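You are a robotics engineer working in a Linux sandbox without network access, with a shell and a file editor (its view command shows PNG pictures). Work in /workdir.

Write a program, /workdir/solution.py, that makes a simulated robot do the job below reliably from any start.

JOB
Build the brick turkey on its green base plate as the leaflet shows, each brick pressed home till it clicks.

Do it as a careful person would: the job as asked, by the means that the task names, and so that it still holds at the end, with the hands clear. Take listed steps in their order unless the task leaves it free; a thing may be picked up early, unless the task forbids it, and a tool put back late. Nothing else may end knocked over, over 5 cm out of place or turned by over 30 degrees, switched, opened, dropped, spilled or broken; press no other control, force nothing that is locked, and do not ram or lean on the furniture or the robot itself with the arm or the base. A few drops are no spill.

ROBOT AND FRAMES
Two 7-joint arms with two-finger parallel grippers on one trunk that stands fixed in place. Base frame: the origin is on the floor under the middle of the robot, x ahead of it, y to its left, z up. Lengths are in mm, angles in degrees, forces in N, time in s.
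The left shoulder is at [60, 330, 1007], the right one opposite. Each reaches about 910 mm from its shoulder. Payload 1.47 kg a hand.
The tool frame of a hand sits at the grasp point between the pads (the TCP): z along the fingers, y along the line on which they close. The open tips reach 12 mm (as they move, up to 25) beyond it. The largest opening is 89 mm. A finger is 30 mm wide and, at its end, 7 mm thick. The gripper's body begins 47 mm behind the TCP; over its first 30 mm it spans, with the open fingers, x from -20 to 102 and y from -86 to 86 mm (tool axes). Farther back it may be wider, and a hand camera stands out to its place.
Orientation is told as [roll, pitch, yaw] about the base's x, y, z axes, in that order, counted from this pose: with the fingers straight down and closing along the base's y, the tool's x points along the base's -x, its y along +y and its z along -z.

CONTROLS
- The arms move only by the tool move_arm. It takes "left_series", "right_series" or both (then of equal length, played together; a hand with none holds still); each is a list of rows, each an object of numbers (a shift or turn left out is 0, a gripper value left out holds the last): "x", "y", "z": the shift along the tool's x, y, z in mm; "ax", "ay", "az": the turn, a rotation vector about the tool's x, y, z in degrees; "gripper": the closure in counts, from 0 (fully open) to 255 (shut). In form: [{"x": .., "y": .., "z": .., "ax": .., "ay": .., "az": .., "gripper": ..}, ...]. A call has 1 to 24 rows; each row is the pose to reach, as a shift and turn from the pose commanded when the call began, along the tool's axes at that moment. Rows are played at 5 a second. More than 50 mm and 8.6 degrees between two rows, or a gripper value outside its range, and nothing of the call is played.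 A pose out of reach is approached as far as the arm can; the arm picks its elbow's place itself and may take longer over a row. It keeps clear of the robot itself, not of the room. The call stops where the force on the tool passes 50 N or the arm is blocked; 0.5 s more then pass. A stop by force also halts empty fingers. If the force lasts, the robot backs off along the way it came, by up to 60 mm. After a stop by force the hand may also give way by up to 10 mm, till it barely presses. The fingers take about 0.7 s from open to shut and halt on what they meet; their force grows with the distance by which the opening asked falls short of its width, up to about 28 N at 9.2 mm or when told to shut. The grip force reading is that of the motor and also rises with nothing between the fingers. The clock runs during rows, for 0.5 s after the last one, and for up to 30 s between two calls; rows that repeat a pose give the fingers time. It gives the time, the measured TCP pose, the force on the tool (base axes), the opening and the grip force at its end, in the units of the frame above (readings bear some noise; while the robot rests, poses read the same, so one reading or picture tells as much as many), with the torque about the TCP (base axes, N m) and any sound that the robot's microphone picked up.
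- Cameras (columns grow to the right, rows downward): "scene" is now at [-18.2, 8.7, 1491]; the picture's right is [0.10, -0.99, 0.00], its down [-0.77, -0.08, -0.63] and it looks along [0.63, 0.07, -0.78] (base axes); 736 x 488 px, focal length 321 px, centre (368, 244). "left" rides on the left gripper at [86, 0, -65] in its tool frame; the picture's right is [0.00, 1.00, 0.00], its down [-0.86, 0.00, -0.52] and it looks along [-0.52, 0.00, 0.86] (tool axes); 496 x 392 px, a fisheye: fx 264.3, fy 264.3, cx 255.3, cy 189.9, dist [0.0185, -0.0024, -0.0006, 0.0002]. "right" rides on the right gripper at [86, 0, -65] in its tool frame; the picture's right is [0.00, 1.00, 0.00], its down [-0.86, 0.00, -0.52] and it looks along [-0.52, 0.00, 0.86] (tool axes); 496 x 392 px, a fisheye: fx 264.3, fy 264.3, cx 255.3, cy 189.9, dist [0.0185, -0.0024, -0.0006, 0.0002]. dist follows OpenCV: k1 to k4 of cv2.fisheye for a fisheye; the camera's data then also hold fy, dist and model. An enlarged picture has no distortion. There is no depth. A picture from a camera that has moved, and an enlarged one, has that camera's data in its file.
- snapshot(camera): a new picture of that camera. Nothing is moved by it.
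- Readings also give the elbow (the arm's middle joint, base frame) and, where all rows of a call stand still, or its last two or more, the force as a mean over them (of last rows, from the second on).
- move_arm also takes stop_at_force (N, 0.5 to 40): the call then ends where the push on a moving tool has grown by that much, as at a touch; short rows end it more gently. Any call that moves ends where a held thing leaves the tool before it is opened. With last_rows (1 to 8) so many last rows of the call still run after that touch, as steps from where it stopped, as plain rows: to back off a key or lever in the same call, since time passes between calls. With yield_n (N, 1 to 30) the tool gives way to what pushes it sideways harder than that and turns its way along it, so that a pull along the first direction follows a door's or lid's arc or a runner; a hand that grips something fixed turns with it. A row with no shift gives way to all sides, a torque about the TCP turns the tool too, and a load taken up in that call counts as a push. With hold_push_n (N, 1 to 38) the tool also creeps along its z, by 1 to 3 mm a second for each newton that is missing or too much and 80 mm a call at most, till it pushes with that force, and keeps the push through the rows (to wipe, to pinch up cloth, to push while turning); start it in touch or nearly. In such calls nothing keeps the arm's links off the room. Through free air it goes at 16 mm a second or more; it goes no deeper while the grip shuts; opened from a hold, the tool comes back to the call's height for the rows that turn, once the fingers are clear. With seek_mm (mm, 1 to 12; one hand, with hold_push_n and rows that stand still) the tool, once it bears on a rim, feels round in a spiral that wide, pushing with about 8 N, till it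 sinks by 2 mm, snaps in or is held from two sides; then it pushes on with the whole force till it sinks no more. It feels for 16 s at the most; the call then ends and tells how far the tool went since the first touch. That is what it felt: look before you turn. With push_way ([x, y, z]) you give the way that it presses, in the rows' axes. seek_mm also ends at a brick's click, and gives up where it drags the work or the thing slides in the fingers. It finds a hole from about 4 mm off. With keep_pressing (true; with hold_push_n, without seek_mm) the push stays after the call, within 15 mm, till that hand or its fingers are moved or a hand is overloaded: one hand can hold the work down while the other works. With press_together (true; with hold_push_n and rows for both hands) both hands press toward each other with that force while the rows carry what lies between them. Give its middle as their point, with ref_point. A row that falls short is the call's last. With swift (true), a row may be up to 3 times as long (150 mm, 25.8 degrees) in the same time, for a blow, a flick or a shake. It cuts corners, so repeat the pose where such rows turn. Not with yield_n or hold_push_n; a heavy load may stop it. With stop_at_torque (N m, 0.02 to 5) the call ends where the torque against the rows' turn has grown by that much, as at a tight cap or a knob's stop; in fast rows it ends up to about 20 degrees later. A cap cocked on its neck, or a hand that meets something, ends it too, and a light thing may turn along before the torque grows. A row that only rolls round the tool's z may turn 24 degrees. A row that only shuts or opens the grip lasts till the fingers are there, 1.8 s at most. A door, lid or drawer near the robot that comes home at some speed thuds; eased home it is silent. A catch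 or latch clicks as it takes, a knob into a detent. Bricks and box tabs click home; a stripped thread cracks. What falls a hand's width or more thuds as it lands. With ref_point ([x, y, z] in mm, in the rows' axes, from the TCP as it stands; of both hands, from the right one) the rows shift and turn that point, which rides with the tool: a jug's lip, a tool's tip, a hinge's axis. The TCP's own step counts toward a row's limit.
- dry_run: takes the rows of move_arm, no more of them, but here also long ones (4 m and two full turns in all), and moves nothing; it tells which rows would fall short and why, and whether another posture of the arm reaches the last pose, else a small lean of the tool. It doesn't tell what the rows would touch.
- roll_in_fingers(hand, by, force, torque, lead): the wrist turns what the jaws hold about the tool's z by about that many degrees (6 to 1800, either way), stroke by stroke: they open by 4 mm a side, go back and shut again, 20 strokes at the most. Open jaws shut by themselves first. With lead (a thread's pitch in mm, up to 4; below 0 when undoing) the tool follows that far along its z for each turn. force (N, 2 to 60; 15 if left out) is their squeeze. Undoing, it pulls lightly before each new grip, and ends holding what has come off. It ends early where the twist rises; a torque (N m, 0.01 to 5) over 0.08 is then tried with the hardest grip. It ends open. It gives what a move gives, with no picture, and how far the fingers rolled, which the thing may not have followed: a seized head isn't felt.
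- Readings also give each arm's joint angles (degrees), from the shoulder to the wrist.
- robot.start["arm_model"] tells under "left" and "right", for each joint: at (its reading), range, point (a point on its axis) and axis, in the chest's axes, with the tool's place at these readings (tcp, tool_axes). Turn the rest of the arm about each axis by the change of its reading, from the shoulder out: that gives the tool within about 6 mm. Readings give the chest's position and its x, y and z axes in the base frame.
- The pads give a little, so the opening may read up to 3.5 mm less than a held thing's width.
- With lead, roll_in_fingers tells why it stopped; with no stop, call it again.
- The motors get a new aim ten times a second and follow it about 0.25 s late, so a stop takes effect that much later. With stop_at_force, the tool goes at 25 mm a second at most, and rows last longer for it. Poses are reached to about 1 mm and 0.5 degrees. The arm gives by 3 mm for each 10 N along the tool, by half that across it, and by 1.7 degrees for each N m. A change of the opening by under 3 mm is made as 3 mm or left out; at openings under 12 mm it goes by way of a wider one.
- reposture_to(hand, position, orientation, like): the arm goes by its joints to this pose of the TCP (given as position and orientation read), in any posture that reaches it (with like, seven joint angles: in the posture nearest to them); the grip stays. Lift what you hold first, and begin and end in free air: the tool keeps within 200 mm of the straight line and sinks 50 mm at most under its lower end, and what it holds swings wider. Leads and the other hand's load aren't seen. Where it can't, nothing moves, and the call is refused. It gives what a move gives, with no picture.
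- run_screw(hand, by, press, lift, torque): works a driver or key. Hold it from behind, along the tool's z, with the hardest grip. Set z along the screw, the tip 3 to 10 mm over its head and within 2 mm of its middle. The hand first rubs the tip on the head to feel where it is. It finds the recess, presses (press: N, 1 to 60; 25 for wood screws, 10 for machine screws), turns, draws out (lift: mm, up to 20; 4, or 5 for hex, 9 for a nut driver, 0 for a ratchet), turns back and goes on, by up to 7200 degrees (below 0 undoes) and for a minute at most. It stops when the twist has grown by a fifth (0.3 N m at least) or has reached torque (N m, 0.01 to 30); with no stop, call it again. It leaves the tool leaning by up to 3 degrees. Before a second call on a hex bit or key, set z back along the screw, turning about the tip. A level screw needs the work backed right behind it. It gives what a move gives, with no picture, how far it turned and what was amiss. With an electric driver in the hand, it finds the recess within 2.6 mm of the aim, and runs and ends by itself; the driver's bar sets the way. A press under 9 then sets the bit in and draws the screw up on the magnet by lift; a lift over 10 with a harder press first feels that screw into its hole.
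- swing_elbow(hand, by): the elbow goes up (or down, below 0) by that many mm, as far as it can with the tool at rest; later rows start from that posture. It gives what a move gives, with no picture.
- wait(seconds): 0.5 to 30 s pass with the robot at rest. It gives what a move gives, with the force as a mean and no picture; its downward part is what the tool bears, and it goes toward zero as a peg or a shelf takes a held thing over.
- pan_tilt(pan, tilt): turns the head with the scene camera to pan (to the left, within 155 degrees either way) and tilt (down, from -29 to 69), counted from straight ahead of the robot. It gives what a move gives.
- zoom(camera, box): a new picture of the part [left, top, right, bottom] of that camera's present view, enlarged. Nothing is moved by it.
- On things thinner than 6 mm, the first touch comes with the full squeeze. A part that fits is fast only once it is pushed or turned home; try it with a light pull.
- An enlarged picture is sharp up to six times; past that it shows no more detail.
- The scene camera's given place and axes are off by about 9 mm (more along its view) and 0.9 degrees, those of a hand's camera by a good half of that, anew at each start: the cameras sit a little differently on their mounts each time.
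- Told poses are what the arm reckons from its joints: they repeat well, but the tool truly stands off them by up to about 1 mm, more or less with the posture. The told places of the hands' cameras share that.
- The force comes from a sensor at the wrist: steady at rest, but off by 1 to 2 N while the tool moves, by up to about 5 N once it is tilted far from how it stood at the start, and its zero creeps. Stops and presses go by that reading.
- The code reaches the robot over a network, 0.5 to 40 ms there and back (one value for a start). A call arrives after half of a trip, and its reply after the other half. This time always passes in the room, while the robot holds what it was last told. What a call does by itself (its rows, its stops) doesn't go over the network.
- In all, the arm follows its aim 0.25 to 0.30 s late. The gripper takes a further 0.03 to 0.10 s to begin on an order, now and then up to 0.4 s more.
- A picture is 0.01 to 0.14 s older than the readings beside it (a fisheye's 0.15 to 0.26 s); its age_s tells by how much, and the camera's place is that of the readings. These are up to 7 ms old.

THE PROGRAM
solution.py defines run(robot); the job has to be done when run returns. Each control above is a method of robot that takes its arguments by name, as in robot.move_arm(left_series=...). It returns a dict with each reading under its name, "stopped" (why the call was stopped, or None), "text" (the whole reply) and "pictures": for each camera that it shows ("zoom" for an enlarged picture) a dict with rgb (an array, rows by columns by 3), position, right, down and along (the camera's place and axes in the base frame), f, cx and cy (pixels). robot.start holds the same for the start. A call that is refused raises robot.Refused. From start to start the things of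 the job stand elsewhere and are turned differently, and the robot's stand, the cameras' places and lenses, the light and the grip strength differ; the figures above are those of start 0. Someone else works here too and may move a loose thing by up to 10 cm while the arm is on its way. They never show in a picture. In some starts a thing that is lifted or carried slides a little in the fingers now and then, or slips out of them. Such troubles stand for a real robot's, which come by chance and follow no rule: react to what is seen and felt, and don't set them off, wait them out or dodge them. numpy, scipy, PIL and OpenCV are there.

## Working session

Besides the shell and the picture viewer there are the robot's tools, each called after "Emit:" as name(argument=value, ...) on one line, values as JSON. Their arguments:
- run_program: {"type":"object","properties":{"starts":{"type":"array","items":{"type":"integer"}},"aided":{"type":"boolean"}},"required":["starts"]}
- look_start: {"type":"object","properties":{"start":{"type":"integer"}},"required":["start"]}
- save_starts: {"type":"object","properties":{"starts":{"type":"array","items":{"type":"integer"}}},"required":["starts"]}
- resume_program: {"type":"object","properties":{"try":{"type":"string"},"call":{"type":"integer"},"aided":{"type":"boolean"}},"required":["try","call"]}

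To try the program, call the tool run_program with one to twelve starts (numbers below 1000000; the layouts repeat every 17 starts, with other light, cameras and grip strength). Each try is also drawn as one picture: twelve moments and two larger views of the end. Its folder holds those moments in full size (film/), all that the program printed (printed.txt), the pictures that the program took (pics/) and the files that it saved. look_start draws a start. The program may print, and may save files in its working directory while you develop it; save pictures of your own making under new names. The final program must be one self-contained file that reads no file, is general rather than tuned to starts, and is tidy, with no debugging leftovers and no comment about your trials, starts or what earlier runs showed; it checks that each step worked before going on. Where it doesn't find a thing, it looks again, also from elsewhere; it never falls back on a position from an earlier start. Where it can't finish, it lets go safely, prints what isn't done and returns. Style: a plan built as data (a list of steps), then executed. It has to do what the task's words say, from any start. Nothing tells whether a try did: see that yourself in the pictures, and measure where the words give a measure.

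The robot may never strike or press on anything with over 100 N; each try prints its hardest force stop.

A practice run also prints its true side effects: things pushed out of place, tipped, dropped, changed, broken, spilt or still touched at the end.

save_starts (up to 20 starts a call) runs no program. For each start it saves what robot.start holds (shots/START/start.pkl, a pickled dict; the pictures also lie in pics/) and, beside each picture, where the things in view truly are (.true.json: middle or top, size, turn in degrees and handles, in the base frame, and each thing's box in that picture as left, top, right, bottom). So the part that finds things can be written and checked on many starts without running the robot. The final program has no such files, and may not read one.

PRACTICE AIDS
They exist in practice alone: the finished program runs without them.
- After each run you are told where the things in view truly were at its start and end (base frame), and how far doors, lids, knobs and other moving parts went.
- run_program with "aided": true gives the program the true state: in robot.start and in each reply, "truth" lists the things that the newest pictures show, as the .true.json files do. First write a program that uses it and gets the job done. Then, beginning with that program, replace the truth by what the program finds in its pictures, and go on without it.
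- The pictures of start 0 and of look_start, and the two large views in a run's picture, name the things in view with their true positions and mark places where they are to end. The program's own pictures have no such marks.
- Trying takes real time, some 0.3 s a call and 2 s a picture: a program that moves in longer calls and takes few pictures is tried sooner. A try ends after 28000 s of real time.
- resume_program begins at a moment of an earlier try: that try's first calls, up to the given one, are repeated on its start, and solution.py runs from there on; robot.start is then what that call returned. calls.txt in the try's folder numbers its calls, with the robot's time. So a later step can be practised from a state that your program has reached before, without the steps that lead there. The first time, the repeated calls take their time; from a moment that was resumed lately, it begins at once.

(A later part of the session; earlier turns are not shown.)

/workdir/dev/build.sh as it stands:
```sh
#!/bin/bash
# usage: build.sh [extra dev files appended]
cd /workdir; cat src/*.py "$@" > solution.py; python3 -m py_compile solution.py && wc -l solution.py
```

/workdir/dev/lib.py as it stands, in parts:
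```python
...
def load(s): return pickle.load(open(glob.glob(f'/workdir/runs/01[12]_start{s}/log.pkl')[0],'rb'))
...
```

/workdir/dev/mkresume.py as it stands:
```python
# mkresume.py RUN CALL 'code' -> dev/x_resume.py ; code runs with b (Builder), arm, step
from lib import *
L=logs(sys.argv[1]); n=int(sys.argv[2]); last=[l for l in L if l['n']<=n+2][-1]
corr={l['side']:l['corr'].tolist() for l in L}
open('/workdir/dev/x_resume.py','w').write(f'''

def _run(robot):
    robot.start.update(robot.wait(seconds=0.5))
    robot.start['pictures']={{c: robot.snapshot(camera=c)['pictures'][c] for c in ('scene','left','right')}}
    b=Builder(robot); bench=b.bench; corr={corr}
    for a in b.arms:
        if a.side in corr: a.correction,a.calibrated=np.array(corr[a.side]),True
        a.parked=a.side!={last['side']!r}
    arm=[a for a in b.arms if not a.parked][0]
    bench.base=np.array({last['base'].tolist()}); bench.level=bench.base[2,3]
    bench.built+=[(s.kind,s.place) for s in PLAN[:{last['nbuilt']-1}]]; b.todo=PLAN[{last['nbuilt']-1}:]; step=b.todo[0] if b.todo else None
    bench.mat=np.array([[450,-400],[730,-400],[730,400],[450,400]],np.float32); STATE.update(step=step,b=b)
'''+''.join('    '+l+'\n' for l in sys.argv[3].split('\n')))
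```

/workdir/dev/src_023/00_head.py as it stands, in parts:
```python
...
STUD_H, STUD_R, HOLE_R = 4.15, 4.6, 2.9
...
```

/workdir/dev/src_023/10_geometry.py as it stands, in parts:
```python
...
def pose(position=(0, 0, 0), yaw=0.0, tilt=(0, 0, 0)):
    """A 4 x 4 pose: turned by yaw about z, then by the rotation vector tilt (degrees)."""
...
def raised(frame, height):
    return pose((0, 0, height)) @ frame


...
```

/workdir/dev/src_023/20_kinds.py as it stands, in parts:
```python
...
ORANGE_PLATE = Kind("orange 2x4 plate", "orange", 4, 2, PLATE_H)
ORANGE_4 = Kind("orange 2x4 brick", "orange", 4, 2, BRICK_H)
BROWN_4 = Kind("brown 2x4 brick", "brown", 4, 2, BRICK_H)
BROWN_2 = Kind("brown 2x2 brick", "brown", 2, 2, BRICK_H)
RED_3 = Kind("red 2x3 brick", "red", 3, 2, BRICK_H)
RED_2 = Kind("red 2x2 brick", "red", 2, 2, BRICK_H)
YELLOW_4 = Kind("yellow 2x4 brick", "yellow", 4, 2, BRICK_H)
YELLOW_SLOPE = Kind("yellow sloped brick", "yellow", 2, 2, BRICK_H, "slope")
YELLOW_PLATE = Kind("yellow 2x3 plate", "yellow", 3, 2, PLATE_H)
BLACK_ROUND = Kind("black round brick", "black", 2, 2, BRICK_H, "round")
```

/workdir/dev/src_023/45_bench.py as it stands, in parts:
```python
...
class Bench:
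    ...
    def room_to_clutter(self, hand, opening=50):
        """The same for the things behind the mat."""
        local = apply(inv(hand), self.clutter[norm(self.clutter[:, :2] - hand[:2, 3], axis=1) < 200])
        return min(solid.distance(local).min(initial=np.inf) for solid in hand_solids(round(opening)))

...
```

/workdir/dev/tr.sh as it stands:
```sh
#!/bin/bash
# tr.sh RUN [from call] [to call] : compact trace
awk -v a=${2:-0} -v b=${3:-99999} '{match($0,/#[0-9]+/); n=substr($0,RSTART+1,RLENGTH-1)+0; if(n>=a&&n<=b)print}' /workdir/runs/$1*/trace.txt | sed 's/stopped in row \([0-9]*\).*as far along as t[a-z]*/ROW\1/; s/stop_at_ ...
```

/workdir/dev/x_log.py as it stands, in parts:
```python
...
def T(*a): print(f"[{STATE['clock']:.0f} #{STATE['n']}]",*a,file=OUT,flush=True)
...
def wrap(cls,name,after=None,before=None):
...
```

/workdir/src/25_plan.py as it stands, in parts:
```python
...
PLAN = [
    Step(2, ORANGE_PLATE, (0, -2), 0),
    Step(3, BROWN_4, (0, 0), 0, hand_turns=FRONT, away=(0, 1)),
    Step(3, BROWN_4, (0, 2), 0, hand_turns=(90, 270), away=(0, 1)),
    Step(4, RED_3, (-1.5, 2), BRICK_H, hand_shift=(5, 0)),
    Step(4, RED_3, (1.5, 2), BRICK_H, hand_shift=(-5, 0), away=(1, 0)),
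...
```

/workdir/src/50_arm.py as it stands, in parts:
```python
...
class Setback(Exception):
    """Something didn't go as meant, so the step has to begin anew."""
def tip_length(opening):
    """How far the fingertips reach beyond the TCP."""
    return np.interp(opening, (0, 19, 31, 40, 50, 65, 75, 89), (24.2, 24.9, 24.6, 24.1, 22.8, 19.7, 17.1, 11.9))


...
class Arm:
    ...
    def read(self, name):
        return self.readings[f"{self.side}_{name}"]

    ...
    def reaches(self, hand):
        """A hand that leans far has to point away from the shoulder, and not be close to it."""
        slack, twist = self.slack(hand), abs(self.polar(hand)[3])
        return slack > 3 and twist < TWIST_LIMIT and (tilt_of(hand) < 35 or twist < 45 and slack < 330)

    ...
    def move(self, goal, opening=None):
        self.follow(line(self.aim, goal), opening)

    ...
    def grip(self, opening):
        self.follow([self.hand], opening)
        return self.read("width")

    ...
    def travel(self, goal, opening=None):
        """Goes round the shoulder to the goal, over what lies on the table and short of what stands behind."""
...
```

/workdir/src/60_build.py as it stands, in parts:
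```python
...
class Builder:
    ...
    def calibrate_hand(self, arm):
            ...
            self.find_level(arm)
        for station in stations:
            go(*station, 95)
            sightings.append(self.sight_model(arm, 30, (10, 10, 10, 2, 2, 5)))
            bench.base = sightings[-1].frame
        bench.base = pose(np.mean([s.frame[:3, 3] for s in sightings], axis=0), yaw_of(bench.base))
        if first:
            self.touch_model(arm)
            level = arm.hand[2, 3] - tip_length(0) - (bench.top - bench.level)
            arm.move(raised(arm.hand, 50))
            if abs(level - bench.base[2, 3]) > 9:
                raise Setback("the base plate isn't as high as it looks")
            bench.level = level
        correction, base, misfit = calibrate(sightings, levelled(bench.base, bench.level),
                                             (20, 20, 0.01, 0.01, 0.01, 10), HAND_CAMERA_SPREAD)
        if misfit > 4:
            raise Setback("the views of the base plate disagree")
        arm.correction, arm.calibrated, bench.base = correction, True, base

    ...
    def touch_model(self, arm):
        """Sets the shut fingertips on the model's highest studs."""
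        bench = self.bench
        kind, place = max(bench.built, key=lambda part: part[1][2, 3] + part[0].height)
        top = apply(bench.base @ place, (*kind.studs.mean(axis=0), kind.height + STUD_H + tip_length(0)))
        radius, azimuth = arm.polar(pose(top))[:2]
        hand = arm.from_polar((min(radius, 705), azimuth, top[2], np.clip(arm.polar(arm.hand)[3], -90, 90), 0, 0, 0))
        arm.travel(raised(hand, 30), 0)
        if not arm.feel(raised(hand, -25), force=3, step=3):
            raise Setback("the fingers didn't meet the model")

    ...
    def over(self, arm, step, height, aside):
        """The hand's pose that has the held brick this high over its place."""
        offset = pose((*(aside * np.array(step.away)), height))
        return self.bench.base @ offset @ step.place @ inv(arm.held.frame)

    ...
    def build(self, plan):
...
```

Emit:
resume_program(try="023_start21", call=295, aided=true)

```text
start 21: the program ran to its end; ended at 478 s after 13 calls; force stops 0; side effects: none; picture: runs/024_start21/film.png
truly, at the start (base frame, mm): green base plate middle [629.0, -100.0, 753.0], turned 149.0 degrees; orange two-by-four building plate middle [759.0, 131.0, 753.0], turned -7.0 degrees; brown two-by-four brick middle [536.0, -239.0, 760.0], turned 23.0 degrees; brown two-by-four brick middle [588.0, -409.0, 760.0], turned -138.0 degrees; red two-by-three brick middle [515.0, -350.0, 760.0], turned 58.0 degrees; red two-by-three brick middle [726.0, 200.0, 760.0], turned 67.0 degrees; brown two-by-four brick middle [699.0, -224.0, 760.0], turned 167.0 degrees; orange two-by-four brick middle [724.0, -317.0, 760.0], turned 143.0 degrees; orange two-by-four brick middle [624.0, 162.0, 760.0], turned 88.0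 degrees; yellow two-by-four brick middle [566.0, 380.0, 752.0], turned 175.0 degrees; yellow two-by-two sloped brick middle [535.0, 39.0, 760.0], turned 119.0 degrees; yellow two-by-two sloped brick middle [525.0, 118.0, 760.0], turned -141.0 degrees; red two-by-two brick middle [671.0, 284.0, 760.0], turned 69.0 degrees; yellow two-by-three building plate middle [526.0, 295.0, 753.0], turned 148.0 degrees; brown two-by-two brick middle [691.0, 56.0, 760.0], turned 90.0 degrees; black round brick middle [596.0, 45.0, 760.0], turned 63.0 degrees
truly, at the end (base frame, mm): green base plate middle [569.0, -54.0, 753.0], turned 151.0 degrees; orange two-by-four building plate middle [585.0, -26.0, 760.0], turned -29.0 degrees; brown two-by-four brick middle [569.0, -54.0, 785.0], turned -29.0 degrees; brown two-by-four brick middle [569.0, -54.0, 766.0], turned 151.0 degrees; orange two-by-four brick middle [526.0, -67.0, 805.0], turned 151.0 degrees; yellow two-by-four brick middle [554.0, -82.0, 824.0], turned 151.0 degrees; yellow two-by-two sloped brick middle [512.0, -59.0, 824.0], turned 151.0 degrees; red two-by-two brick middle [671.0, 284.0, 760.0], turned 69.0 degrees; yellow two-by-three building plate middle [526.0, 295.0, 753.0], turned 148.0 degrees; brown two-by-two brick middle [692.0, 56.0, 760.0], turned 90.0 degrees; black round brick middle [596.0, 45.0, 760.0], turned 63.0 degrees; play board middle [665.0, -75.0, 744.0], turned -90.0 degrees
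True
```

```bash
cd /workdir && W=175 dev/tr.sh 024_start21 | grep -v spot
```

```text
[467 #4] drive_home step 7 (yellow sloped brick)
[468 #6] measured [ 0.11 -0.28 4.05 -1.08 2.38 0.23]
[469 #7] move r 1 [500.8, -52.7, 888.7] [-0.1, -0.3, -29.0] F [0.5, -0.1, 0.3] w 39.6 0.1 
[470 #8] move r 1 [500.8, -52.7, 888.7] [-0.1, -0.3, -29.0] F [0.4, 0.1, 0.4] w 0.0 22.9 
[471 #9] move r 1 [501.1, -52.3, 868.6] [-0.2, 0.1, -29.0] F [0.5, 0.3, 0.5] w 0.0 22.7 
[472 #10] move r 2 [500.7, -52.4, 868.4] [-0.2, 0.1, -29.0] F [0.5, 0.3, 0.5] w 0.0 22.8 
[474 #11] move r 10 {'stop': 3} [501.3, -52.4, 859.1] [-0.1, 0.1, -29.0] F [0.5, 0.2, 1.3] w 0.0 22.4 ROW8 tool got 
[478 #12] move r 20 {'stop': 19} [499.8, -53.0, 855.5] [0.1, -0.4, -29.1] F [-0.4, -0.4, 3.1] w 0.0 21.8 ROW15 tool got {'heard': 'click'}
[478 #12] PRESSED step 7 (yellow sloped brick) tips click True 
[478 #13] move r 1 [499.4, -53.8, 888.1] [-0.1, 0.0, -29.1] F [0.4, -0.1, 0.8] w 0.0 22.5 
```

```bash
cd /workdir && python3 - <<'EOF'
def sub(path, old, new, count=1):
    s=open(path).read(); assert old in s, (path, old[:60]); open(path,'w').write(s.replace(old,new,count))
P='src/60_build.py'
sub(P,'''            level = arm.hand[2, 3] - tip_length(0) - (bench.top - bench.level)
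            arm.move(raised(arm.hand, 50))
            if abs(level - bench.base[2, 3]) > 9:
                raise Setback("the base plate isn't as high as it looks")
            bench.level = level
''','''            bench.level = arm.hand[2, 3] - tip_length(0) - (bench.top - bench.level)
            arm.move(raised(arm.hand, 50))
''')
sub(P,"min(radius, 705)","min(radius, 712)")
EOF
cat > dev/x_drop.py <<'EOF'


_line_up=Builder.line_up; DROP=dict(rng=None,done=set())
def line_up(self,arm,step):
    i=PLAN.index(step); bench=self.bench
    if DROP['rng'] is None: DROP['rng']=np.random.default_rng(int(abs(bench.base[0,3])*100)); DROP['phase']=DROP['rng'].integers(3)
    rng=DROP['rng']
    if i not in DROP['done'] and i%3==DROP['phase']:
        DROP['done'].add(i)
        clear=max(bench.top-(bench.base@step.place)[2,3],STUD_H)+14
        hand=pose((*rng.uniform(-50,50,2),0))@self.over(arm,step,clear+rng.uniform(0,12),0)
        if arm.reaches(hand) and bench.room_to_clutter(hand)>10:
            arm.travel(hand); arm.grip(arm.read('width')+8); arm.move(raised(arm.hand,30)); arm.grip(0); T('DROPPED',step); STATE['dropped']=step.kind
            raise Setback('dropped')
    return _line_up(self,arm,step)
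Builder.line_up=line_up
def truth_after(s,r,*a):
    for t in STATE.get('truth') or []:
        if 'dropped' in STATE and t['name']==[n for n,k in TN.items() if k is STATE['dropped']][0]: T('  truth',t['name'],t['centre'],t['yaw'],t['tilt'],t['foot_top_z'])
TN={'orange two-by-four building plate':ORANGE_PLATE,'orange two-by-four brick':ORANGE_4,'brown two-by-four brick':BROWN_4,'brown two-by-two brick':BROWN_2,'red two-by-three brick':RED_3,'red two-by-two brick':RED_2,'yellow two-by-four brick':YELLOW_4,'yellow two-by-two sloped brick':YELLOW_SLOPE,'yellow two-by-three building plate':YELLOW_PLATE,'black round brick':BLACK_ROUND}
wrap(Builder,'survey',truth_after); wrap(Bench,'find_stray',truth_after)
EOF
cd dev && python3 mock.py 0 4:1 6:3 15 2>&1 | cut -c1-200; python3 - <<'EOF'
import pickle
L=pickle.load(open('/workdir/runs/023_start20/log.pkl','rb')); t=L[10]['truth']; print(type(t), t[0] if isinstance(t,list) else list(t.items())[0])
EOF
```

```text
0 The turkey is built.
     15 {'twist ': 1, 'survey': 2, 'set_down': 2, 'drag': 69} clock 428 cpu 9
4:1 The turkey is built.
     15 {'survey': 4, 'set_down': 4, 'drag': 70, 'tipped': 2} clock 484 cpu 10
6:3 The turkey is built.
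     15 {'twist ': 1, 'survey': 5, 'set_down': 3, 'tipped': 3} clock 438 cpu 14
15 The turkey is built.
     15 {'twist ': 1, 'survey': 2, 'set_down': 7, 'drag': 128, 'out of reach set_down': 2, 'out of reach pick': 2} clock 500 cpu 12
<class 'list'> {'name': 'green base plate', 'centre': [599.0, -30.0, 753.0], 'size': [128.0, 96.0, 11.0], 'yaw': -134.0, 'tilt': 0, 'foot_top_z': [748.0, 759.0]}
```

```bash
cd /workdir && dev/build.sh dev/x_log.py dev/x_drop.py
```

```text
1666 solution.py
```

Emit:
run_program(starts=[22,23,24,27,31,35], aided=true)

```text
start 22: the program ran to its end; ended at 849 s after 495 calls; force stops 0; side effects: none; picture: runs/025_start22/film.png
truly, at the start (base frame, mm): green base plate middle [516.0, -42.0, 753.0], turned -172.0 degrees; orange two-by-four building plate middle [626.0, 266.0, 753.0], turned 42.0 degrees; brown two-by-four brick middle [360.0, -195.0, 760.0], turned 29.0 degrees; brown two-by-four brick middle [417.0, -423.0, 760.0], turned -22.0 degrees; red two-by-three brick middle [499.0, -272.0, 760.0], turned -113.0 degrees; red two-by-three brick middle [362.0, 163.0, 760.0], turned 101.0 degrees; brown two-by-four brick middle [482.0, -150.0, 760.0], turned 110.0 degrees; orange two-by-four brick middle [375.0, -285.0, 760.0], turned -106.0 degrees; orange two-by-four brick middle [457.0, 208.0, 760.0], turned 88.0 degrees; yellow two-by-four brick middle [394.0, 350.0, 760.0], turned 89.0 degrees; yellow two-by-two sloped brick middle [346.0, 14.0, 760.0], turned 124.0 degrees; yellow two-by-two sloped brick middle [626.0, 160.0, 760.0], turned -81.0 degrees; red two-by-two brick middle [532.0, 352.0, 760.0], turned 10.0 degrees; yellow two-by-three building plate middle [522.0,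 448.0, 745.0], turned -146.0 degrees; brown two-by-two brick middle [484.0, 98.0, 760.0], turned 90.0 degrees; black round brick middle [433.0, 81.0, 760.0], turned -75.0 degrees
truly, at the end (base frame, mm): green base plate middle [510.0, -35.0, 753.0], turned -174.0 degrees; orange two-by-four building plate middle [513.0, -67.0, 760.0], turned 6.0 degrees; brown two-by-four brick middle [507.0, -3.0, 766.0], turned 6.0 degrees; brown two-by-four brick middle [510.0, -35.0, 785.0], turned 6.0 degrees; red two-by-three brick middle [531.0, -1.0, 785.0], turned -174.0 degrees; red two-by-three brick middle [483.0, -5.0, 785.0], turned -174.0 degrees; brown two-by-four brick middle [510.0, -35.0, 766.0], turned -174.0 degrees; orange two-by-four brick middle [475.0, -6.0, 804.0], turned 6.0 degrees; orange two-by-four brick middle [539.0, 0.0, 804.0], turned 6.0 degrees; yellow two-by-four brick middle [507.0, -3.0, 824.0], turned 6.0 degrees; yellow two-by-two sloped brick middle [459.0, -8.0, 824.0], turned -174.0 degrees; yellow two-by-two sloped brick middle [555.0, 2.0, 824.0], turned 6.0 degrees; red two-by-two brick middle [510.0, -35.0, 805.0], turned 96.0 degrees; yellow two-by-three building plate middle [511.0, -43.0, 817.0], turned 96.0 degrees; brown two-by-two brick middle [510.0, -35.0, 830.0], turned 6.0 degrees; black round brick middle [479.0, -71.0, 773.0], turned 6.0 degrees
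[166 #107] step 3 (brown 2x4 brick): dropped
[302 #189] step 5 (brown 2x4 brick): dropped
[516 #293] step 7 (yellow 2x4 brick): dropped
[654 #382] step 8 (red 2x2 brick): dropped
[778 #458] step 11 (black round brick): dropped
[812 #477] step 11 (black round brick): no black round brick can be taken
[824 #485] step 11 (black round brick): no black round brick can be taken
[824 #490] step 11 (black round brick): no black round brick can be taken
[824 #495] step 11 (black round brick): no black round brick can be taken
Not done: step 11 (black round brick)

start 23: the program ran to its end; ended at 731 s after 460 calls; force stops 0; side effects: none; picture: runs/025_start23/film.png
truly, at the start (base frame, mm): green base plate middle [457.0, -39.0, 753.0], turned -98.0 degrees; orange two-by-four building plate middle [408.0, 155.0, 753.0], turned -94.0 degrees; brown two-by-four brick middle [386.0, -211.0, 760.0], turned -6.0 degrees; brown two-by-four brick middle [438.0, -427.0, 760.0], turned 10.0 degrees; red two-by-three brick middle [524.0, -317.0, 760.0], turned 28.0 degrees; red two-by-three brick middle [513.0, 151.0, 760.0], turned 41.0 degrees; brown two-by-four brick middle [494.0, -197.0, 760.0], turned 126.0 degrees; orange two-by-four brick middle [379.0, -315.0, 760.0], turned -103.0 degrees; orange two-by-four brick middle [590.0, 113.0, 760.0], turned 148.0 degrees; yellow two-by-four brick middle [566.0, 293.0, 760.0], turned 36.0 degrees; yellow two-by-two sloped brick middle [413.0, 88.0, 760.0], turned 85.0 degrees; yellow two-by-two sloped brick middle [630.0, 195.0, 760.0], turned 32.0 degrees; red two-by-two brick middle [516.0, 367.0, 752.0], turned -96.0 degrees; yellow two-by-three building plate middle [485.0, 282.0, 753.0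], turned -41.0 degrees; brown two-by-two brick middle [572.0, 48.0, 760.0], turned 16.0 degrees; black round brick middle [482.0, 66.0, 760.0], turned -94.0 degrees
truly, at the end (base frame, mm): green base plate middle [452.0, -42.0, 753.0], turned -98.0 degrees; orange two-by-four building plate middle [484.0, -47.0, 760.0], turned -98.0 degrees; brown two-by-four brick middle [420.0, -38.0, 766.0], turned 82.0 degrees; brown two-by-four brick middle [452.0, -42.0, 785.0], turned -98.0 degrees; red two-by-three brick middle [417.0, -61.0, 785.0], turned 82.0 degrees; red two-by-three brick middle [424.0, -14.0, 785.0], turned 82.0 degrees; brown two-by-four brick middle [452.0, -42.0, 766.0], turned 82.0 degrees; orange two-by-four brick middle [416.0, -69.0, 805.0], turned -98.0 degrees; orange two-by-four brick middle [425.0, -6.0, 804.0], turned -98.0 degrees; yellow two-by-four brick middle [421.0, -37.0, 824.0], turned 82.0 degrees; yellow two-by-two sloped brick middle [427.0, 10.0, 824.0], turned 82.0 degrees; yellow two-by-two sloped brick middle [414.0, -85.0, 824.0], turned -98.0 degrees; red two-by-two brick middle [452.0, -42.0, 805.0], turned -8.0 degrees; yellow two-by-three building plate middle [460.0, -43.0, 817.0], turned -8.0 degrees; brown two-by-two brick middle [424.0, -3.0, 847.0], turned -7.0 degrees; black round brick middle [470.0, 107.0, 760.0], turned -93.0 degrees
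[120 #77] step 3 (brown 2x4 brick): dropped
[256 #168] step 4 (red 2x3 brick): dropped
[388 #252] step 6 (orange 2x4 brick): dropped
[526 #337] step 7 (yellow sloped brick): dropped
[663 #423] step 10 (brown 2x2 brick): dropped
[702 #442] step 10 (brown 2x2 brick): no brown 2x2 brick can be taken
[710 #450] step 10 (brown 2x2 brick): no brown 2x2 brick can be taken
[710 #455] step 10 (brown 2x2 brick): no brown 2x2 brick can be taken
[710 #460] step 10 (brown 2x2 brick): no brown 2x2 brick can be taken
Not done: step 10 (brown 2x2 brick), step 11 (black round brick)

start 24: the program ran to its end; ended at 1176 s after 590 calls; force stops 0; side effects: none; picture: runs/025_start24/film.png
truly, at the start (base frame, mm): green base plate middle [564.0, -7.0, 753.0], turned -154.0 degrees; orange two-by-four building plate middle [509.0, 227.0, 753.0], turned 89.0 degrees; brown two-by-four brick middle [464.0, -157.0, 760.0], turned 160.0 degrees; brown two-by-four brick middle [554.0, -401.0, 760.0], turned -87.0 degrees; red two-by-three brick middle [629.0, -231.0, 760.0], turned 66.0 degrees; red two-by-three brick middle [661.0, 207.0, 760.0], turned 94.0 degrees; brown two-by-four brick middle [636.0, -154.0, 760.0], turned 64.0 degrees; orange two-by-four brick middle [483.0, -407.0, 760.0], turned -149.0 degrees; orange two-by-four brick middle [574.0, 212.0, 760.0], turned 88.0 degrees; yellow two-by-four brick middle [698.0, 370.0, 760.0], turned -110.0 degrees; yellow two-by-two sloped brick middle [442.0, 363.0, 756.0], turned 83.0 degrees; yellow two-by-two sloped brick middle [724.0, 175.0, 760.0], turned 160.0 degrees; red two-by-two brick middle [601.0, 420.0, 752.0], turned -6.0 degrees; yellow two-by-three building plate middle [707.0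, 276.0, 753.0], turned 117.0 degrees; brown two-by-two brick middle [641.0, 106.0, 760.0], turned 90.0 degrees; black round brick middle [573.0, 126.0, 760.0], turned -92.0 degrees
truly, at the end (base frame, mm): green base plate middle [559.0, -6.0, 753.0], turned -155.0 degrees; orange two-by-four building plate middle [572.0, -35.0, 760.0], turned 25.0 degrees; brown two-by-four brick middle [559.0, -6.0, 766.0], turned -155.0 degrees; brown two-by-four brick middle [559.0, -6.0, 785.0], turned -155.0 degrees; red two-by-three brick middle [523.0, 13.0, 785.0], turned 25.0 degrees; red two-by-three brick middle [567.0, 33.0, 785.0], turned 25.0 degrees; brown two-by-four brick middle [545.0, 23.0, 766.0], turned 25.0 degrees; orange two-by-four brick middle [516.0, 9.0, 804.0], turned -155.0 degrees; orange two-by-four brick middle [574.0, 37.0, 804.0], turned 25.0 degrees; yellow two-by-four brick middle [545.0, 23.0, 824.0], turned 25.0 degrees; yellow two-by-two sloped brick middle [502.0, 2.0, 824.0], turned -155.0 degrees; yellow two-by-two sloped brick middle [588.0, 44.0, 824.0], turned 25.0 degrees; red two-by-two brick middle [559.0, -6.0, 805.0], turned 25.0 degrees; yellow two-by-three building plate middle [562.0, -13.0, 817.0], turned 115.0 degrees; brown two-by-two brick middle [559.0, -6.0, 830.0], turned 25.0 degrees; black round brick middle [559.0, -6.0, 849.0], turned 25.0 degrees
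[162 #102] step 3 (brown 2x4 brick): dropped
[324 #143] step 3 (brown 2x4 brick): the brown 2x4 brick isn't where it was
[403 #167] step 3 (brown 2x4 brick): the fingers didn't close on the brown 2x4 brick
[606 #268] step 5 (brown 2x4 brick): dropped
[860 #394] step 7 (yellow 2x4 brick): dropped
[994 #475] step 8 (red 2x2 brick): dropped
[1116 #553] step 11 (black round brick): dropped
The turkey is built.

start 27: the program ran to its end; ended at 1343 s after 771 calls; force stops 0; side effects: none; picture: runs/025_start27/film.png
truly, at the start (base frame, mm): green base plate middle [555.0, -25.0, 753.0], turned 90.0 degrees; orange two-by-four building plate middle [459.0, 227.0, 753.0], turned 89.0 degrees; brown two-by-four brick middle [427.0, -194.0, 760.0], turned 117.0 degrees; brown two-by-four brick middle [503.0, -499.0, 752.0], turned 151.0 degrees; red two-by-three brick middle [481.0, -275.0, 760.0], turned -61.0 degrees; red two-by-three brick middle [620.0, 267.0, 760.0], turned 120.0 degrees; brown two-by-four brick middle [556.0, -137.0, 760.0], turned 121.0 degrees; orange two-by-four brick middle [617.0, -273.0, 760.0], turned 139.0 degrees; orange two-by-four brick middle [550.0, 193.0, 760.0], turned 161.0 degrees; yellow two-by-four brick middle [683.0, 311.0, 760.0], turned -100.0 degrees; yellow two-by-two sloped brick middle [396.0, 203.0, 757.0], turned -111.0 degrees; yellow two-by-two sloped brick middle [625.0, 197.0, 760.0], turned 176.0 degrees; red two-by-two brick middle [622.0, 341.0, 760.0], turned -167.0 degrees; yellow two-by-three building plate middle [643.0, 431.0, 745.0], turned 23.0 degrees; brown two-by-two brick middle [610.0, 93.0, 760.0], turned -88.0 degrees; black round brick middle [499.0, 83.0, 760.0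], turned 115.0 degrees
truly, at the end (base frame, mm): green base plate middle [546.0, -24.0, 753.0], turned 91.0 degrees; orange two-by-four building plate middle [578.0, -23.0, 760.0], turned 91.0 degrees; brown two-by-four brick middle [546.0, -24.0, 766.0], turned -89.0 degrees; brown two-by-four brick middle [546.0, -24.0, 785.0], turned 90.0 degrees; red two-by-three brick middle [513.0, 0.0, 785.0], turned -90.0 degrees; red two-by-three brick middle [514.0, -48.0, 785.0], turned 91.0 degrees; brown two-by-four brick middle [514.0, -24.0, 766.0], turned 91.0 degrees; orange two-by-four brick middle [513.0, 8.0, 805.0], turned 91.0 degrees; orange two-by-four brick middle [514.0, -56.0, 804.0], turned 91.0 degrees; yellow two-by-four brick middle [514.0, -24.0, 824.0], turned -89.0 degrees; yellow two-by-two sloped brick middle [514.0, -72.0, 824.0], turned -89.0 degrees; yellow two-by-two sloped brick middle [513.0, 24.0, 824.0], turned 91.0 degrees; red two-by-two brick middle [546.0, -24.0, 805.0], turned -180.0 degrees; yellow two-by-three building plate middle [554.0, -24.0, 817.0], turned 0.0 degrees; brown two-by-two brick middle [546.0, -24.0, 830.0], turned -90.0 degrees; black round brick middle [546.0, -24.0, 849.0], turned 90.0 degrees
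[223 #141] step 3 (brown 2x4 brick): dropped
[426 #268] step 5 (brown 2x4 brick): dropped
[538 #321] step 5 (brown 2x4 brick): the brown 2x4 brick isn't where it was
[653 #376] step 5 (brown 2x4 brick): the brown 2x4 brick isn't where it was
[893 #502] step 7 (yellow 2x4 brick): dropped
[1068 #613] step 8 (red 2x2 brick): dropped
[1295 #745] step 11 (black round brick): dropped
The turkey is built.

start 31: the program ran to its end; ended at 783 s after 465 calls; force stops 1, the hardest at 50 N; side effects: none; picture: runs/025_start31/film.png
truly, at the start (base frame, mm): green base plate middle [585.0, 81.0, 753.0], turned -98.0 degrees; orange two-by-four building plate middle [560.0, 339.0, 753.0], turned 77.0 degrees; brown two-by-four brick middle [432.0, 18.0, 760.0], turned -57.0 degrees; brown two-by-four brick middle [464.0, -337.0, 757.0], turned 175.0 degrees; red two-by-three brick middle [592.0, -131.0, 760.0], turned 54.0 degrees; red two-by-three brick middle [661.0, 371.0, 760.0], turned -170.0 degrees; brown two-by-four brick middle [545.0, -46.0, 760.0], turned -81.0 degrees; orange two-by-four brick middle [459.0, -196.0, 760.0], turned 99.0 degrees; orange two-by-four brick middle [507.0, 311.0, 760.0], turned 88.0 degrees; yellow two-by-four brick middle [568.0, 544.0, 752.0], turned -50.0 degrees; yellow two-by-two sloped brick middle [480.0, 242.0, 760.0], turned -174.0 degrees; yellow two-by-two sloped brick middle [582.0, 263.0, 760.0], turned 86.0 degrees; red two-by-two brick middle [425.0, 537.0, 752.0], turned 170.0 degrees; yellow two-by-three building plate middle [492.0, 442.0, 753.0], turned 27.0 degrees; brown two-by-two brick middle [574.0, 204.0, 760.0], turned 90.0 degrees; black round brick middle [506.0, 193.0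, 760.0], turned 179.0 degrees
truly, at the end (base frame, mm): green base plate middle [549.0, 77.0, 753.0], turned -101.0 degrees; orange two-by-four building plate middle [580.0, 71.0, 760.0], turned 79.0 degrees; brown two-by-four brick middle [549.0, 77.0, 766.0], turned -101.0 degrees; brown two-by-four brick middle [549.0, 77.0, 785.0], turned 79.0 degrees; red two-by-three brick middle [513.0, 60.0, 785.0], turned 79.0 degrees; red two-by-three brick middle [522.0, 107.0, 785.0], turned -101.0 degrees; brown two-by-four brick middle [518.0, 84.0, 766.0], turned -101.0 degrees; orange two-by-four brick middle [512.0, 52.0, 805.0], turned 79.0 degrees; orange two-by-four brick middle [524.0, 115.0, 804.0], turned 79.0 degrees; yellow two-by-four brick middle [518.0, 84.0, 824.0], turned -101.0 degrees; yellow two-by-two sloped brick middle [527.0, 131.0, 824.0], turned 79.0 degrees; yellow two-by-two sloped brick middle [509.0, 37.0, 824.0], turned -101.0 degrees; red two-by-two brick middle [549.0, 77.0, 805.0], turned 169.0 degrees; yellow two-by-three building plate middle [557.0, 76.0, 817.0], turned -11.0 degrees; brown two-by-two brick middle [526.0, 100.0, 847.0], turned 80.0 degrees; black round brick middle [506.0, 193.0, 760.0], turned 178.0 degrees
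[122 #78] step 3 (brown 2x4 brick): dropped
[284 #177] step 4 (red 2x3 brick): dropped
[411 #249] step 6 (orange 2x4 brick): dropped
[608 #358] step 7 (yellow sloped brick): dropped
[737 #442] step 10 (brown 2x2 brick): dropped
[743 #450] step 10 (brown 2x2 brick): no brown 2x2 brick can be taken
[743 #455] step 10 (brown 2x2 brick): no brown 2x2 brick can be taken
[743 #460] step 10 (brown 2x2 brick): no brown 2x2 brick can be taken
[743 #465] step 10 (brown 2x2 brick): no brown 2x2 brick can be taken
Not done: step 10 (brown 2x2 brick), step 11 (black round brick)

start 35: the program ran to its end; ended at 1022 s after 581 calls; force stops 0; side effects: none; picture: runs/025_start35/film.png
truly, at the start (base frame, mm): green base plate middle [721.0, 75.0, 753.0], turned 104.0 degrees; orange two-by-four building plate middle [559.0, 377.0, 753.0], turned 89.0 degrees; brown two-by-four brick middle [498.0, 129.0, 759.0], turned 137.0 degrees; brown two-by-four brick middle [615.0, -291.0, 757.0], turned 117.0 degrees; red two-by-three brick middle [577.0, -131.0, 760.0], turned 106.0 degrees; red two-by-three brick middle [710.0, 404.0, 760.0], turned -168.0 degrees; brown two-by-four brick middle [625.0, -25.0, 760.0], turned 93.0 degrees; orange two-by-four brick middle [707.0, -108.0, 760.0], turned 145.0 degrees; orange two-by-four brick middle [624.0, 362.0, 760.0], turned 88.0 degrees; yellow two-by-four brick middle [748.0, 488.0, 760.0], turned -3.0 degrees; yellow two-by-two sloped brick middle [494.0, 245.0, 756.0], turned -1.0 degrees; yellow two-by-two sloped brick middle [783.0, 308.0, 760.0], turned -118.0 degrees; red two-by-two brick middle [692.0, 575.0, 752.0], turned -82.0 degrees; yellow two-by-three building plate middle [539.0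, 513.0, 753.0], turned -136.0 degrees; brown two-by-two brick middle [691.0, 256.0, 760.0], turned 90.0 degrees; black round brick middle [641.0, 264.0, 760.0], turned 42.0 degrees
truly, at the end (base frame, mm): green base plate middle [597.0, 21.0, 753.0], turned 98.0 degrees; orange two-by-four building plate middle [629.0, 25.0, 760.0], turned 98.0 degrees; brown two-by-four brick middle [597.0, 21.0, 766.0], turned 98.0 degrees; brown two-by-four brick middle [566.0, 17.0, 766.0], turned 98.0 degrees; red two-by-three brick middle [569.0, -7.0, 785.0], turned 98.0 degrees; red two-by-three brick middle [563.0, 40.0, 785.0], turned 98.0 degrees; brown two-by-four brick middle [598.0, 21.0, 785.0], turned 98.0 degrees; orange two-by-four brick middle [562.0, 48.0, 805.0], turned -82.0 degrees; orange two-by-four brick middle [570.0, -15.0, 805.0], turned 98.0 degrees; yellow two-by-four brick middle [566.0, 17.0, 824.0], turned -82.0 degrees; yellow two-by-two sloped brick middle [573.0, -31.0, 824.0], turned -82.0 degrees; yellow two-by-two sloped brick middle [567.0, 175.0, 754.0], turned 77.0 degrees; red two-by-two brick middle [692.0, 575.0, 752.0], turned -82.0 degrees; yellow two-by-three building plate middle [539.0, 513.0, 753.0], turned -136.0 degrees; brown two-by-two brick middle [692.0, 256.0, 760.0], turned 90.0 degrees; black round brick middle [641.0, 264.0, 760.0], turned 42.0 degrees
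[254 #132] step 3 (brown 2x4 brick): dropped
[388 #214] step 4 (red 2x3 brick): dropped
[533 #306] step 6 (orange 2x4 brick): dropped
[612 #345] step 6 (orange 2x4 brick): the fingers didn't close on the orange 2x4 brick
[831 #468] step 7 (yellow sloped brick): dropped
[877 #499] step 7 (yellow sloped brick): the yellow sloped brick isn't where it was
[909 #515] step 7 (yellow sloped brick): the fingers met something beside the yellow sloped brick
[946 #533] step 7 (yellow sloped brick): the fingers didn't close on the yellow sloped brick
[1008 #574] step 7 (yellow sloped brick): the yellow sloped brick met something on its way down
Not done: step 7 (yellow sloped brick), step 8 (red 2x2 brick), step 9 (yellow 2x3 plate), step 10 (brown 2x2 brick), step 11 (black round brick)
```

```bash
cd /workdir; for s in 22 23 31; do echo == $s; grep -E "loose|truth|STRAY|SETBACK|DROPPED|way |REPLAN" runs/025_start$s/trace.txt | tail -22 | head -12 | sed 's/  */ /g' | cut -c1-170; done; grep -n -B6 -A2 "50 N" runs/025_start31/trace.txt | sed 's/  */ /g' | cut -c1-200; grep -E "stopped" runs/025_start31/trace.txt | grep -v stop_at_force | cut -c1-330
```

```text
== 22
[697 #408] way left yellow 2x3 plate [520.9 447.5 741.7] yaw -145.6 tilt [0.5 0.1] cost 130 opening 43.4
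[732 #430] way left brown 2x2 brick [484. 98.5 749.3] yaw 90.5 tilt [ 1.8 -1.2] cost 148 opening 43.4
[762 #448] way left black round brick [433.4 81.1 748.7] yaw -73.5 tilt [ 0.2 -0.9] cost 170 opening 43.4
[778 #458] DROPPED step 11 (black round brick)
[778 #458] SETBACK in attach dropped
[786 #467] truth black round brick [479.0, -71.0, 773.0] 6.0 14 [757.0, 789.0]
[796 #470] STRAY [509.16 -34.69] ['black round brick'] last []
[796 #470] truth black round brick [479.0, -71.0, 773.0] 6.0 14 [757.0, 789.0]
[802 #473] STRAY [509.16 -34.69] ['black round brick'] last []
[802 #473] truth black round brick [479.0, -71.0, 773.0] 6.0 14 [757.0, 789.0]
[812 #477] STRAY [509.16 -34.69] ['black round brick'] last ('black round brick', '[481.9 -69. 761.5] yaw 6.6 tilt [ 4.3 -12.4]')
[812 #477] truth black round brick [479.0, -71.0, 773.0] 6.0 14 [757.0, 789.0]
== 23
[587 #374] way left red 2x2 brick [513.1 367.2 742. ] yaw -5.4 tilt [ 0.5 -0.7] cost 336 opening 43.4
[622 #396] way left yellow 2x3 plate [483.1 282.7 749. ] yaw 139.3 tilt [-0.3 -0.7] cost 140 opening 43.4
[650 #413] way left brown 2x2 brick [571.2 49. 749.1] yaw 105.7 tilt [-0.3 -1.2] cost 18 opening 43.4
[663 #423] DROPPED step 10 (brown 2x2 brick)
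[663 #423] SETBACK in attach dropped
[669 #431] loose black round brick [481. 67.2 749. ] yaw -3.0 tilt [ 0.2 -1.3]
[669 #431] loose brown 2x2 brick [483.6 -0.1 755.2] yaw 79.6 tilt [ 6.1 53.5]
[669 #431] truth brown two-by-two brick [424.0, -3.0, 847.0] -7.0 0 [835.0, 859.0]
[669 #431] way right black round brick [481. 67.2 749. ] yaw -3.0 tilt [ 0.2 -1.3] cost 257 opening 43.4
[702 #442] SETBACK in do no brown 2x2 brick can be taken
[710 #450] loose brown 2x2 brick [483.6 -0.1 755.2] yaw 79.6 tilt [ 6.1 53.5]
[710 #450] loose black round brick [469. 108. 749.] yaw -2.2 tilt [ 0.4 -1.1]
== 31
[640 #377] way left yellow sloped brick [644.1 266.5 749.5] yaw -159.8 tilt [0.1 0.3] cost 355 opening 43.4
[666 #394] way left red 2x2 brick [427. 537.4 741.9] yaw 80.0 tilt [ 0.9 -0.7] cost 94 opening 43.4
[693 #411] way left yellow 2x3 plate [494.1 442.8 748.9] yaw -153.0 tilt [1.2 0.4] cost 6 opening 43.4
[724 #432] way left brown 2x2 brick [575.6 204.7 748.8] yaw 89.4 tilt [-0.1 -1.1] cost 6 opening 43.4
[737 #442] DROPPED step 10 (brown 2x2 brick)
[737 #442] SETBACK in attach dropped
[743 #450] loose black round brick [506.7 194.2 748.7] yaw -1.7 tilt [ 0.4 -1. ]
[743 #450] loose brown 2x2 brick [608.5 115.7 744. ] yaw -98.5 tilt [ 3. -6.]
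[743 #450] truth brown two-by-two brick [526.0, 100.0, 847.0] 80.0 1 [835.0, 859.0]
[743 #450] SETBACK in do no brown 2x2 brick can be taken
[743 #455] loose brown 2x2 brick [608.5 115.7 744. ] yaw -98.5 tilt [ 3. -6.]
[743 #455] loose black round brick [506.8 194.1 748.8] yaw 87.9 tilt [ 0.1 -1.2]
648-[714 #426] move l 2 [552.6, 77.3, 845.0] [0.1, -0.3, 168.8] F [0.0, -0.2, 0.6] w 31.5 28.2 
649-[716 #427] move l 2 [552.8, 76.3, 844.2] [0.1, -0.3, 168.8] F [0.2, -0.5, 0.3] w 31.5 27.8 
650-[716 #428] move l 2 [552.6, 77.2, 844.1] [0.1, -0.3, 168.8] F [0.1, 0.2, 0.6] w 31.5 28.3 
651-[716 #428] settled [-0.01 0.44 5.84 0.23 0.1 0. ]
652-[718 #429] move l 7 {'stop_at_force': 2.5} [552.8, 76.9, 841.8] [0.1, -0.3, 168.8] F [0.4, -0.4, 0.8] w 31.5 27.8 stopped in row 4 ( 
653-[718 #429] TOUCH [-0.27 0.18 3.54 0.23 0.1 0. ]
654:[722 #430] move l 20 {'stop_at_force': 28.0} [553.0, 77.2, 835.4] [0.2, 0.7, 168.8] F [0.2, -0.2, 0.8] w 31.5 28.2 stopped in row 18 (left hand): the force on the tool passed its limit at 50 N (th
655-[722 #430] PRESSED step 9 (yellow 2x3 plate) grip click True [ 0.02 -0.42 -2.77 -0.77 0.2 0. ]
656:[723 #431] move l 1 [554.2, 76.5, 834.3] [0.5, 1.3, 168.8] F [0.0, -0.3, 0.4] w 39.5 0.0 {'stops so far': '1, the hardest at 50 N'}
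657:[724 #432] move l 1 [555.1, 76.1, 872.0] [0.6, 2.0, 168.8] F [0.1, -0.3, 0.6] w 39.5 0.1 {'stops so far': '1, the hardest at 50 N'}
658-[724 #432] home True [12.5, 21.4, 16.3, 106.7, -7.5, 50.8, 21.0]
659-[724 #432] do step 10 (brown 2x2 brick)
660-[724 #432] pick
661-[724 #432] way left brown 2x2 brick [575.6 204.7 748.8] yaw 89.4 tilt [-0.1 -1.1] cost 6 opening 43.4
662:[728 #433] move l 9 [578.3, 205.1, 827.5] [0.0, 1.1, 179.4] F [0.1, -0.4, 0.2] w 42.8 0.1 {'stops so far': '1, the hardest at 50 N'}
663-[728 #435] spot brown 2x2 brick 1 ('0.92 0.98', [-0.3, 0.1, -0.1, 0.2, 1.1, 0.0], '[575.3 204.8 748.7] yaw 89.4 tilt [ 0. -0.]')
664:[730 #436] move l 1 [577.9, 204.6, 807.2] [0.2, 0.2, 179.4] F [0.2, -0.4, 0.5] w 42.8 0.0 {'stops so far': '1, the hardest at 50 N'}
665:[731 #437] move l 6 {'stop_at_force': 5} [578.3, 204.8, 781.3] [0.2, 0.1, 179.4] F [0.3, -0.1, 0.0] w 42.8 0.0 {'stops so far': '1, the hardest at 50 N'}
666:[733 #438] move l 1 [578.2, 204.9, 782.3] [0.1, 0.1, 179.3] F [0.2, -0.2, 0.3] w 31.5 27.3 {'stops so far': '1, the hardest at 50 N'}
667-[733 #438] held [ 3.1 0.1 -33.8] yaw -89.9 tilt [-0.1 -0.1] [4.6, 27.2, 9.4, 113.7, -6.6, 39.4, 17.4]
668-[733 #438] attach step 10 (brown 2x2 brick)
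669:[735 #439] move l 8 [529.0, 100.1, 886.4] [0.0, 0.1, 168.4] F [0.3, -0.2, 0.4] w 31.5 27.8 {'stops so far': '1, the hardest at 50 N'}
670:[736 #440] move l 1 [529.1, 100.2, 886.4] [0.0, 0.1, 168.4] F [0.3, -0.2, 0.3] w 39.5 0.0 {'stops so far': '1, the hardest at 50 N'}
671:[737 #441] move l 1 [528.9, 100.4, 916.4] [0.1, 0.0, 168.4] F [0.3, -0.3, 0.0] w 39.5 0.0 {'stops so far': '1, the hardest at 50 N'}
672:[737 #442] move l 1 [529.5, 100.2, 916.9] [0.1, 0.1, 168.4] F [0.0, -0.3, 0.3] w 0.0 22.2 {'stops so far': '1, the hardest at 50 N'}
673-[737 #442] DROPPED step 10 (brown 2x2 brick)
674-[737 #442] SETBACK in attach dropped
675-[737 #442] empty
676:[738 #443] move l 1 [529.5, 100.2, 916.9] [0.1, 0.1, 168.4] F [0.0, -0.3, 0.4] w 0.0 23.2 {'stops so far': '1, the hardest at 50 N'}
677-[738 #443] survey
678:[742 #444] move l 16 [259.4, 499.9, 1000.2] [-0.1, 0.1, 119.9] F [0.3, -0.7, 0.7] w 0.0 22.8 {'stops so far': '1, the hardest at 50 N'}
679-[743 #447] spot green base plate 14 ('0.70 0.75', [-1.4, -0.1, 0.7, -0.2, -0.0, -0.1], '[549.1 78.1 749.1] yaw 78.5 tilt [-0.2 0. ]')
680-[743 #450] base [549.1 78.1 749.1] yaw 78.5 tilt [-0.2 0. ] level 748.45
```

```bash
cd /workdir && sed -n 654p runs/025_start31/trace.txt | cut -c150-500; W=150 dev/tr.sh 025_start35 468 581 | grep -E "loose yellow sl|truth|STRAY|SETBACK|DROPPED|way |REPLAN|spot yellow|held|in hand|set_down|relocate|'stop'|attach" | awk '!/truth/ || !seen[substr($0,index($0,"truth"))]++'
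```

```text
the force on the tool passed its limit at 50 N (the readings are from after the stop); the commanded pose is now the measured one {'heard': 'click', 'stops so far': '1, the hardest at 50 N'}
[831 #468] DROPPED step 7 (yellow sloped brick)
[831 #468] SETBACK in attach dropped
[838 #476] loose yellow sloped brick [625.5 107.3 753.6] yaw 4.5 tilt [-8. 46.]
[838 #476] truth yellow two-by-two sloped brick [572.0, -31.0, 824.0] -82.0 1 [812.0, 836.0]
[838 #476] truth yellow two-by-two sloped brick [636.0, 107.0, 757.0] -11.0 140 [735.0, 779.0]
[838 #476] relocate step 7 (yellow sloped brick)
[838 #476] way left yellow sloped brick [625.5 107.3 753.6] yaw 4.5 tilt [-8. 46.] cost 559 opening 43.4
[854 #480] spot yellow sloped brick 1 ('0.61 0.70', [4.8, 0.3, -1.1, -1.5, 5.0, -13.9], '[630.3 107.6 752.5] yaw -10.0 tilt [ 2.7 51.7]')
[856 #483] spot yellow sloped brick 1 ('0.60 0.67', [-3.6, -3.0, -4.6, -5.5, -10.8, 5.7], '[626.7 104.6 747.8] yaw -6.8 tilt [-6.1 40.9]')
[859 #486] spot yellow sloped brick 1 ('0.58 0.71', [5.1, 1.1, 4.5, 0.5, -2.1, -1.3], '[631.8 105.7 752.4] yaw -8.0 tilt [-4.7 38.9]')
[862 #488] move l 5 {'stop': 5} [649.9, 109.6, 784.6] [9.2, -11.8, 173.3] F [0.2, 0.0, -0.3] w 42.8 0.1 
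[863 #489] held [ 10.5 0.5 -35.6] yaw 179.9 tilt [ 0.3 -26.3] [2.7, 53.9, 22.4, 69.4, -7.2, 68.9, 15.3]
[863 #489] set_down
[868 #491] move l 9 {'stop': 3} [634.1, 172.2, 788.9] [-0.5, 26.3, -174.7] F [-0.1, 0.5, -0.1] w 31.9 27.8 stopped in row 8 ( 
[870 #493] way left yellow sloped brick [640.5 172.6 752.4] yaw 5.4 tilt [ 0.1 -0. ] cost 106 opening 43.4
[874 #496] spot yellow sloped brick 1 ('0.60 0.76', [13.4, 1.1, -4.0, 0.0, 1.7, -1.2], '[653.8 173.7 748.4] yaw 4.2 tilt [0.2 1.7]')
[877 #499] spot yellow sloped brick 1 None
[877 #499] SETBACK in pick the yellow sloped brick isn't where it was
[882 #506] loose yellow sloped brick [638.7 172.3 767. ] yaw -48.4 tilt [ -55.2 -159.3]
[882 #506] truth yellow two-by-two sloped brick [651.0, 174.0, 754.0] 4.0 140 [735.0, 774.0]
[882 #506] relocate step 7 (yellow sloped brick)
[882 #506] way right yellow sloped brick [638.7 172.3 767. ] yaw -48.4 tilt [ -55.2 -159.3] cost 1536 opening 38.4
[903 #510] spot yellow sloped brick 1 ('0.65 0.65', [1.1, 1.0, 0.0, -3.8, -11.5, -5.2], '[639.8 173.3 767. ] yaw 34.7 tilt [-60.7 168.3]')
[906 #513] spot yellow sloped brick 1 ('0.72 0.71', [-4.7, -1.0, 2.4, 3.1, -5.8, 4.2], '[635.1 172.2 769.4] yaw 49.2 tilt [-84.1 150.6]')
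[909 #515] move r 10 {'stop': 3} [609.9, 166.5, 777.6] [3.1, -37.0, 7.5] F [-0.1, 0.8, 0.9] w 39.7 0.0 stopped in row 9 ( 
[909 #515] SETBACK in pick the fingers met something beside the yellow sloped brick
[920 #524] loose yellow sloped brick [638.7 172.3 767. ] yaw -46.7 tilt [ -52.9 -160.1]
[920 #524] relocate step 7 (yellow sloped brick)
[920 #524] way right yellow sloped brick [638.7 172.3 767. ] yaw -46.7 tilt [ -52.9 -160.1] cost 1439 opening 38.4
[939 #528] spot yellow sloped brick 1 ('0.68 0.68', [-5.1, -1.5, 5.5, 2.8, -7.1, 3.1], '[633.6 170.8 772.5] yaw -125.9 tilt [-143.5 -96.5]')
[943 #530] move r 11 {'stop': 3} [624.6, 168.2, 779.5] [7.4, -27.2, 10.1] F [0.0, 0.7, 0.9] w 39.7 0.0 stopped in row 11 
[946 #533] SETBACK in pick the fingers didn't close on the yellow sloped brick
[954 #541] loose yellow sloped brick [670.2 193.9 752.3] yaw -15.3 tilt [10.5 42.5]
[954 #541] truth yellow two-by-two sloped brick [680.0, 195.0, 754.0] -14.0 140 [735.0, 774.0]
[954 #541] relocate step 7 (yellow sloped brick)
[954 #541] way left yellow sloped brick [670.2 193.9 752.3] yaw -15.3 tilt [10.5 42.5] cost 388 opening 43.4
[968 #544] spot yellow sloped brick 1 ('0.61 0.74', [7.9, 2.0, -2.5, 3.7, -10.3, -3.9], '[678.1 195.9 749.7] yaw -16.7 tilt [15.6 31.7]')
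[970 #547] spot yellow sloped brick 1 ('0.61 0.74', [0.3, -1.0, -1.3, -3.9, -4.3, 1.7], '[678.4 194.9 748.5] yaw -15.5 tilt [11. 27.7]')
[974 #549] move l 11 {'stop': 3} [682.9, 192.3, 774.0] [-2.8, 3.0, 163.3] F [0.3, 0.0, 0.5] w 42.0 0.0 stopped in row 11 
[977 #551] held [ 6.3 0.3 -27.3] yaw 179.9 tilt [ -0.3 -32.7] [4.9, 43.8, 10.5, 87.6, -13.7, 46.6, 5.3]
[977 #551] set_down
[981 #553] move l 9 {'stop': 3} [654.9, 174.9, 778.5] [0.3, 32.7, 165.4] F [-0.1, 1.0, 0.0] w 31.5 28.1 stopped in row 8 ( 
[983 #555] way left yellow sloped brick [663.9 172.2 752.1] yaw -14.8 tilt [ 0. -0.] cost 947 opening 43.4
[987 #558] spot yellow sloped brick 1 ('0.57 0.72', [7.9, -2.8, -4.5, 1.5, 7.9, 1.1], '[671.7 169.3 747.7] yaw -13.7 tilt [1.4 7.8]')
[991 #560] move l 5 {'stop': 5} [677.2, 168.5, 778.4] [0.4, -8.1, 166.4] F [-0.1, 0.3, -0.6] w 41.6 0.0 
[993 #562] held [ 1.5 0.2 -32.1] yaw 179.8 tilt [0.1 0. ] [7.2, 53.0, 11.7, 68.6, -9.4, 67.4, 5.6]
[993 #562] attach step 7 (yellow sloped brick)
[998 #565] spot yellow sloped brick 1 ('0.56 0.74', [0.2, -5.0, 3.1, -8.3, -3.2, 1.3], '[557. 60.9 852.5] yaw 98.9 tilt [-7.9 -3.4]')
[998 #565] in hand [ 6.4 -0.4 -28.9] yaw -178.8 tilt [ 2.2 -8.6] rel [-2.05 1.56 40.21 -2.42 8.4 1.17]
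[1001 #568] spot yellow sloped brick 1 ('0.62 0.79', [0.5, 0.8, 3.5, -6.9, -4.2, 1.2], '[558.7 66.8 852.5] yaw 98.9 tilt [-6.9 -4.2]')
[1001 #568] in hand [ 5.3 0.4 -25.3] yaw -177.5 tilt [ 5.8 -15.9] rel [ 3.59 -0.78 40.28 -3.36 7.51 1.1 ]
[1004 #571] spot yellow sloped brick 1 ('0.62 0.79', [0.5, 0.4, -2.7, 5.7, 0.9, -0.2], '[558. 66.3 845.6] yaw 97.9 tilt [5.6 0.9]')
[1004 #571] in hand [ 5.6 1.1 -27.9] yaw -177.4 tilt [ 5.5 -10.2] rel [ 2.98 0.23 33.33 -0.03 -5.6 0.03]
[1008 #574] move l 6 {'stop': 5.0} [560.5, 66.1, 851.7] [-5.6, 10.1, -85.3] F [-0.3, 0.7, 0.2] w 31.5 28.3 stopped in row 6 ( 
[1008 #574] SETBACK in attach the yellow sloped brick met something on its way down
[1009 #575] set_down
[1014 #577] move l 9 {'stop': 3} [570.1, 171.8, 783.3] [-5.8, 10.1, -107.6] F [0.3, 0.7, 0.0] w 31.5 27.7 stopped in row 7 ( 
```

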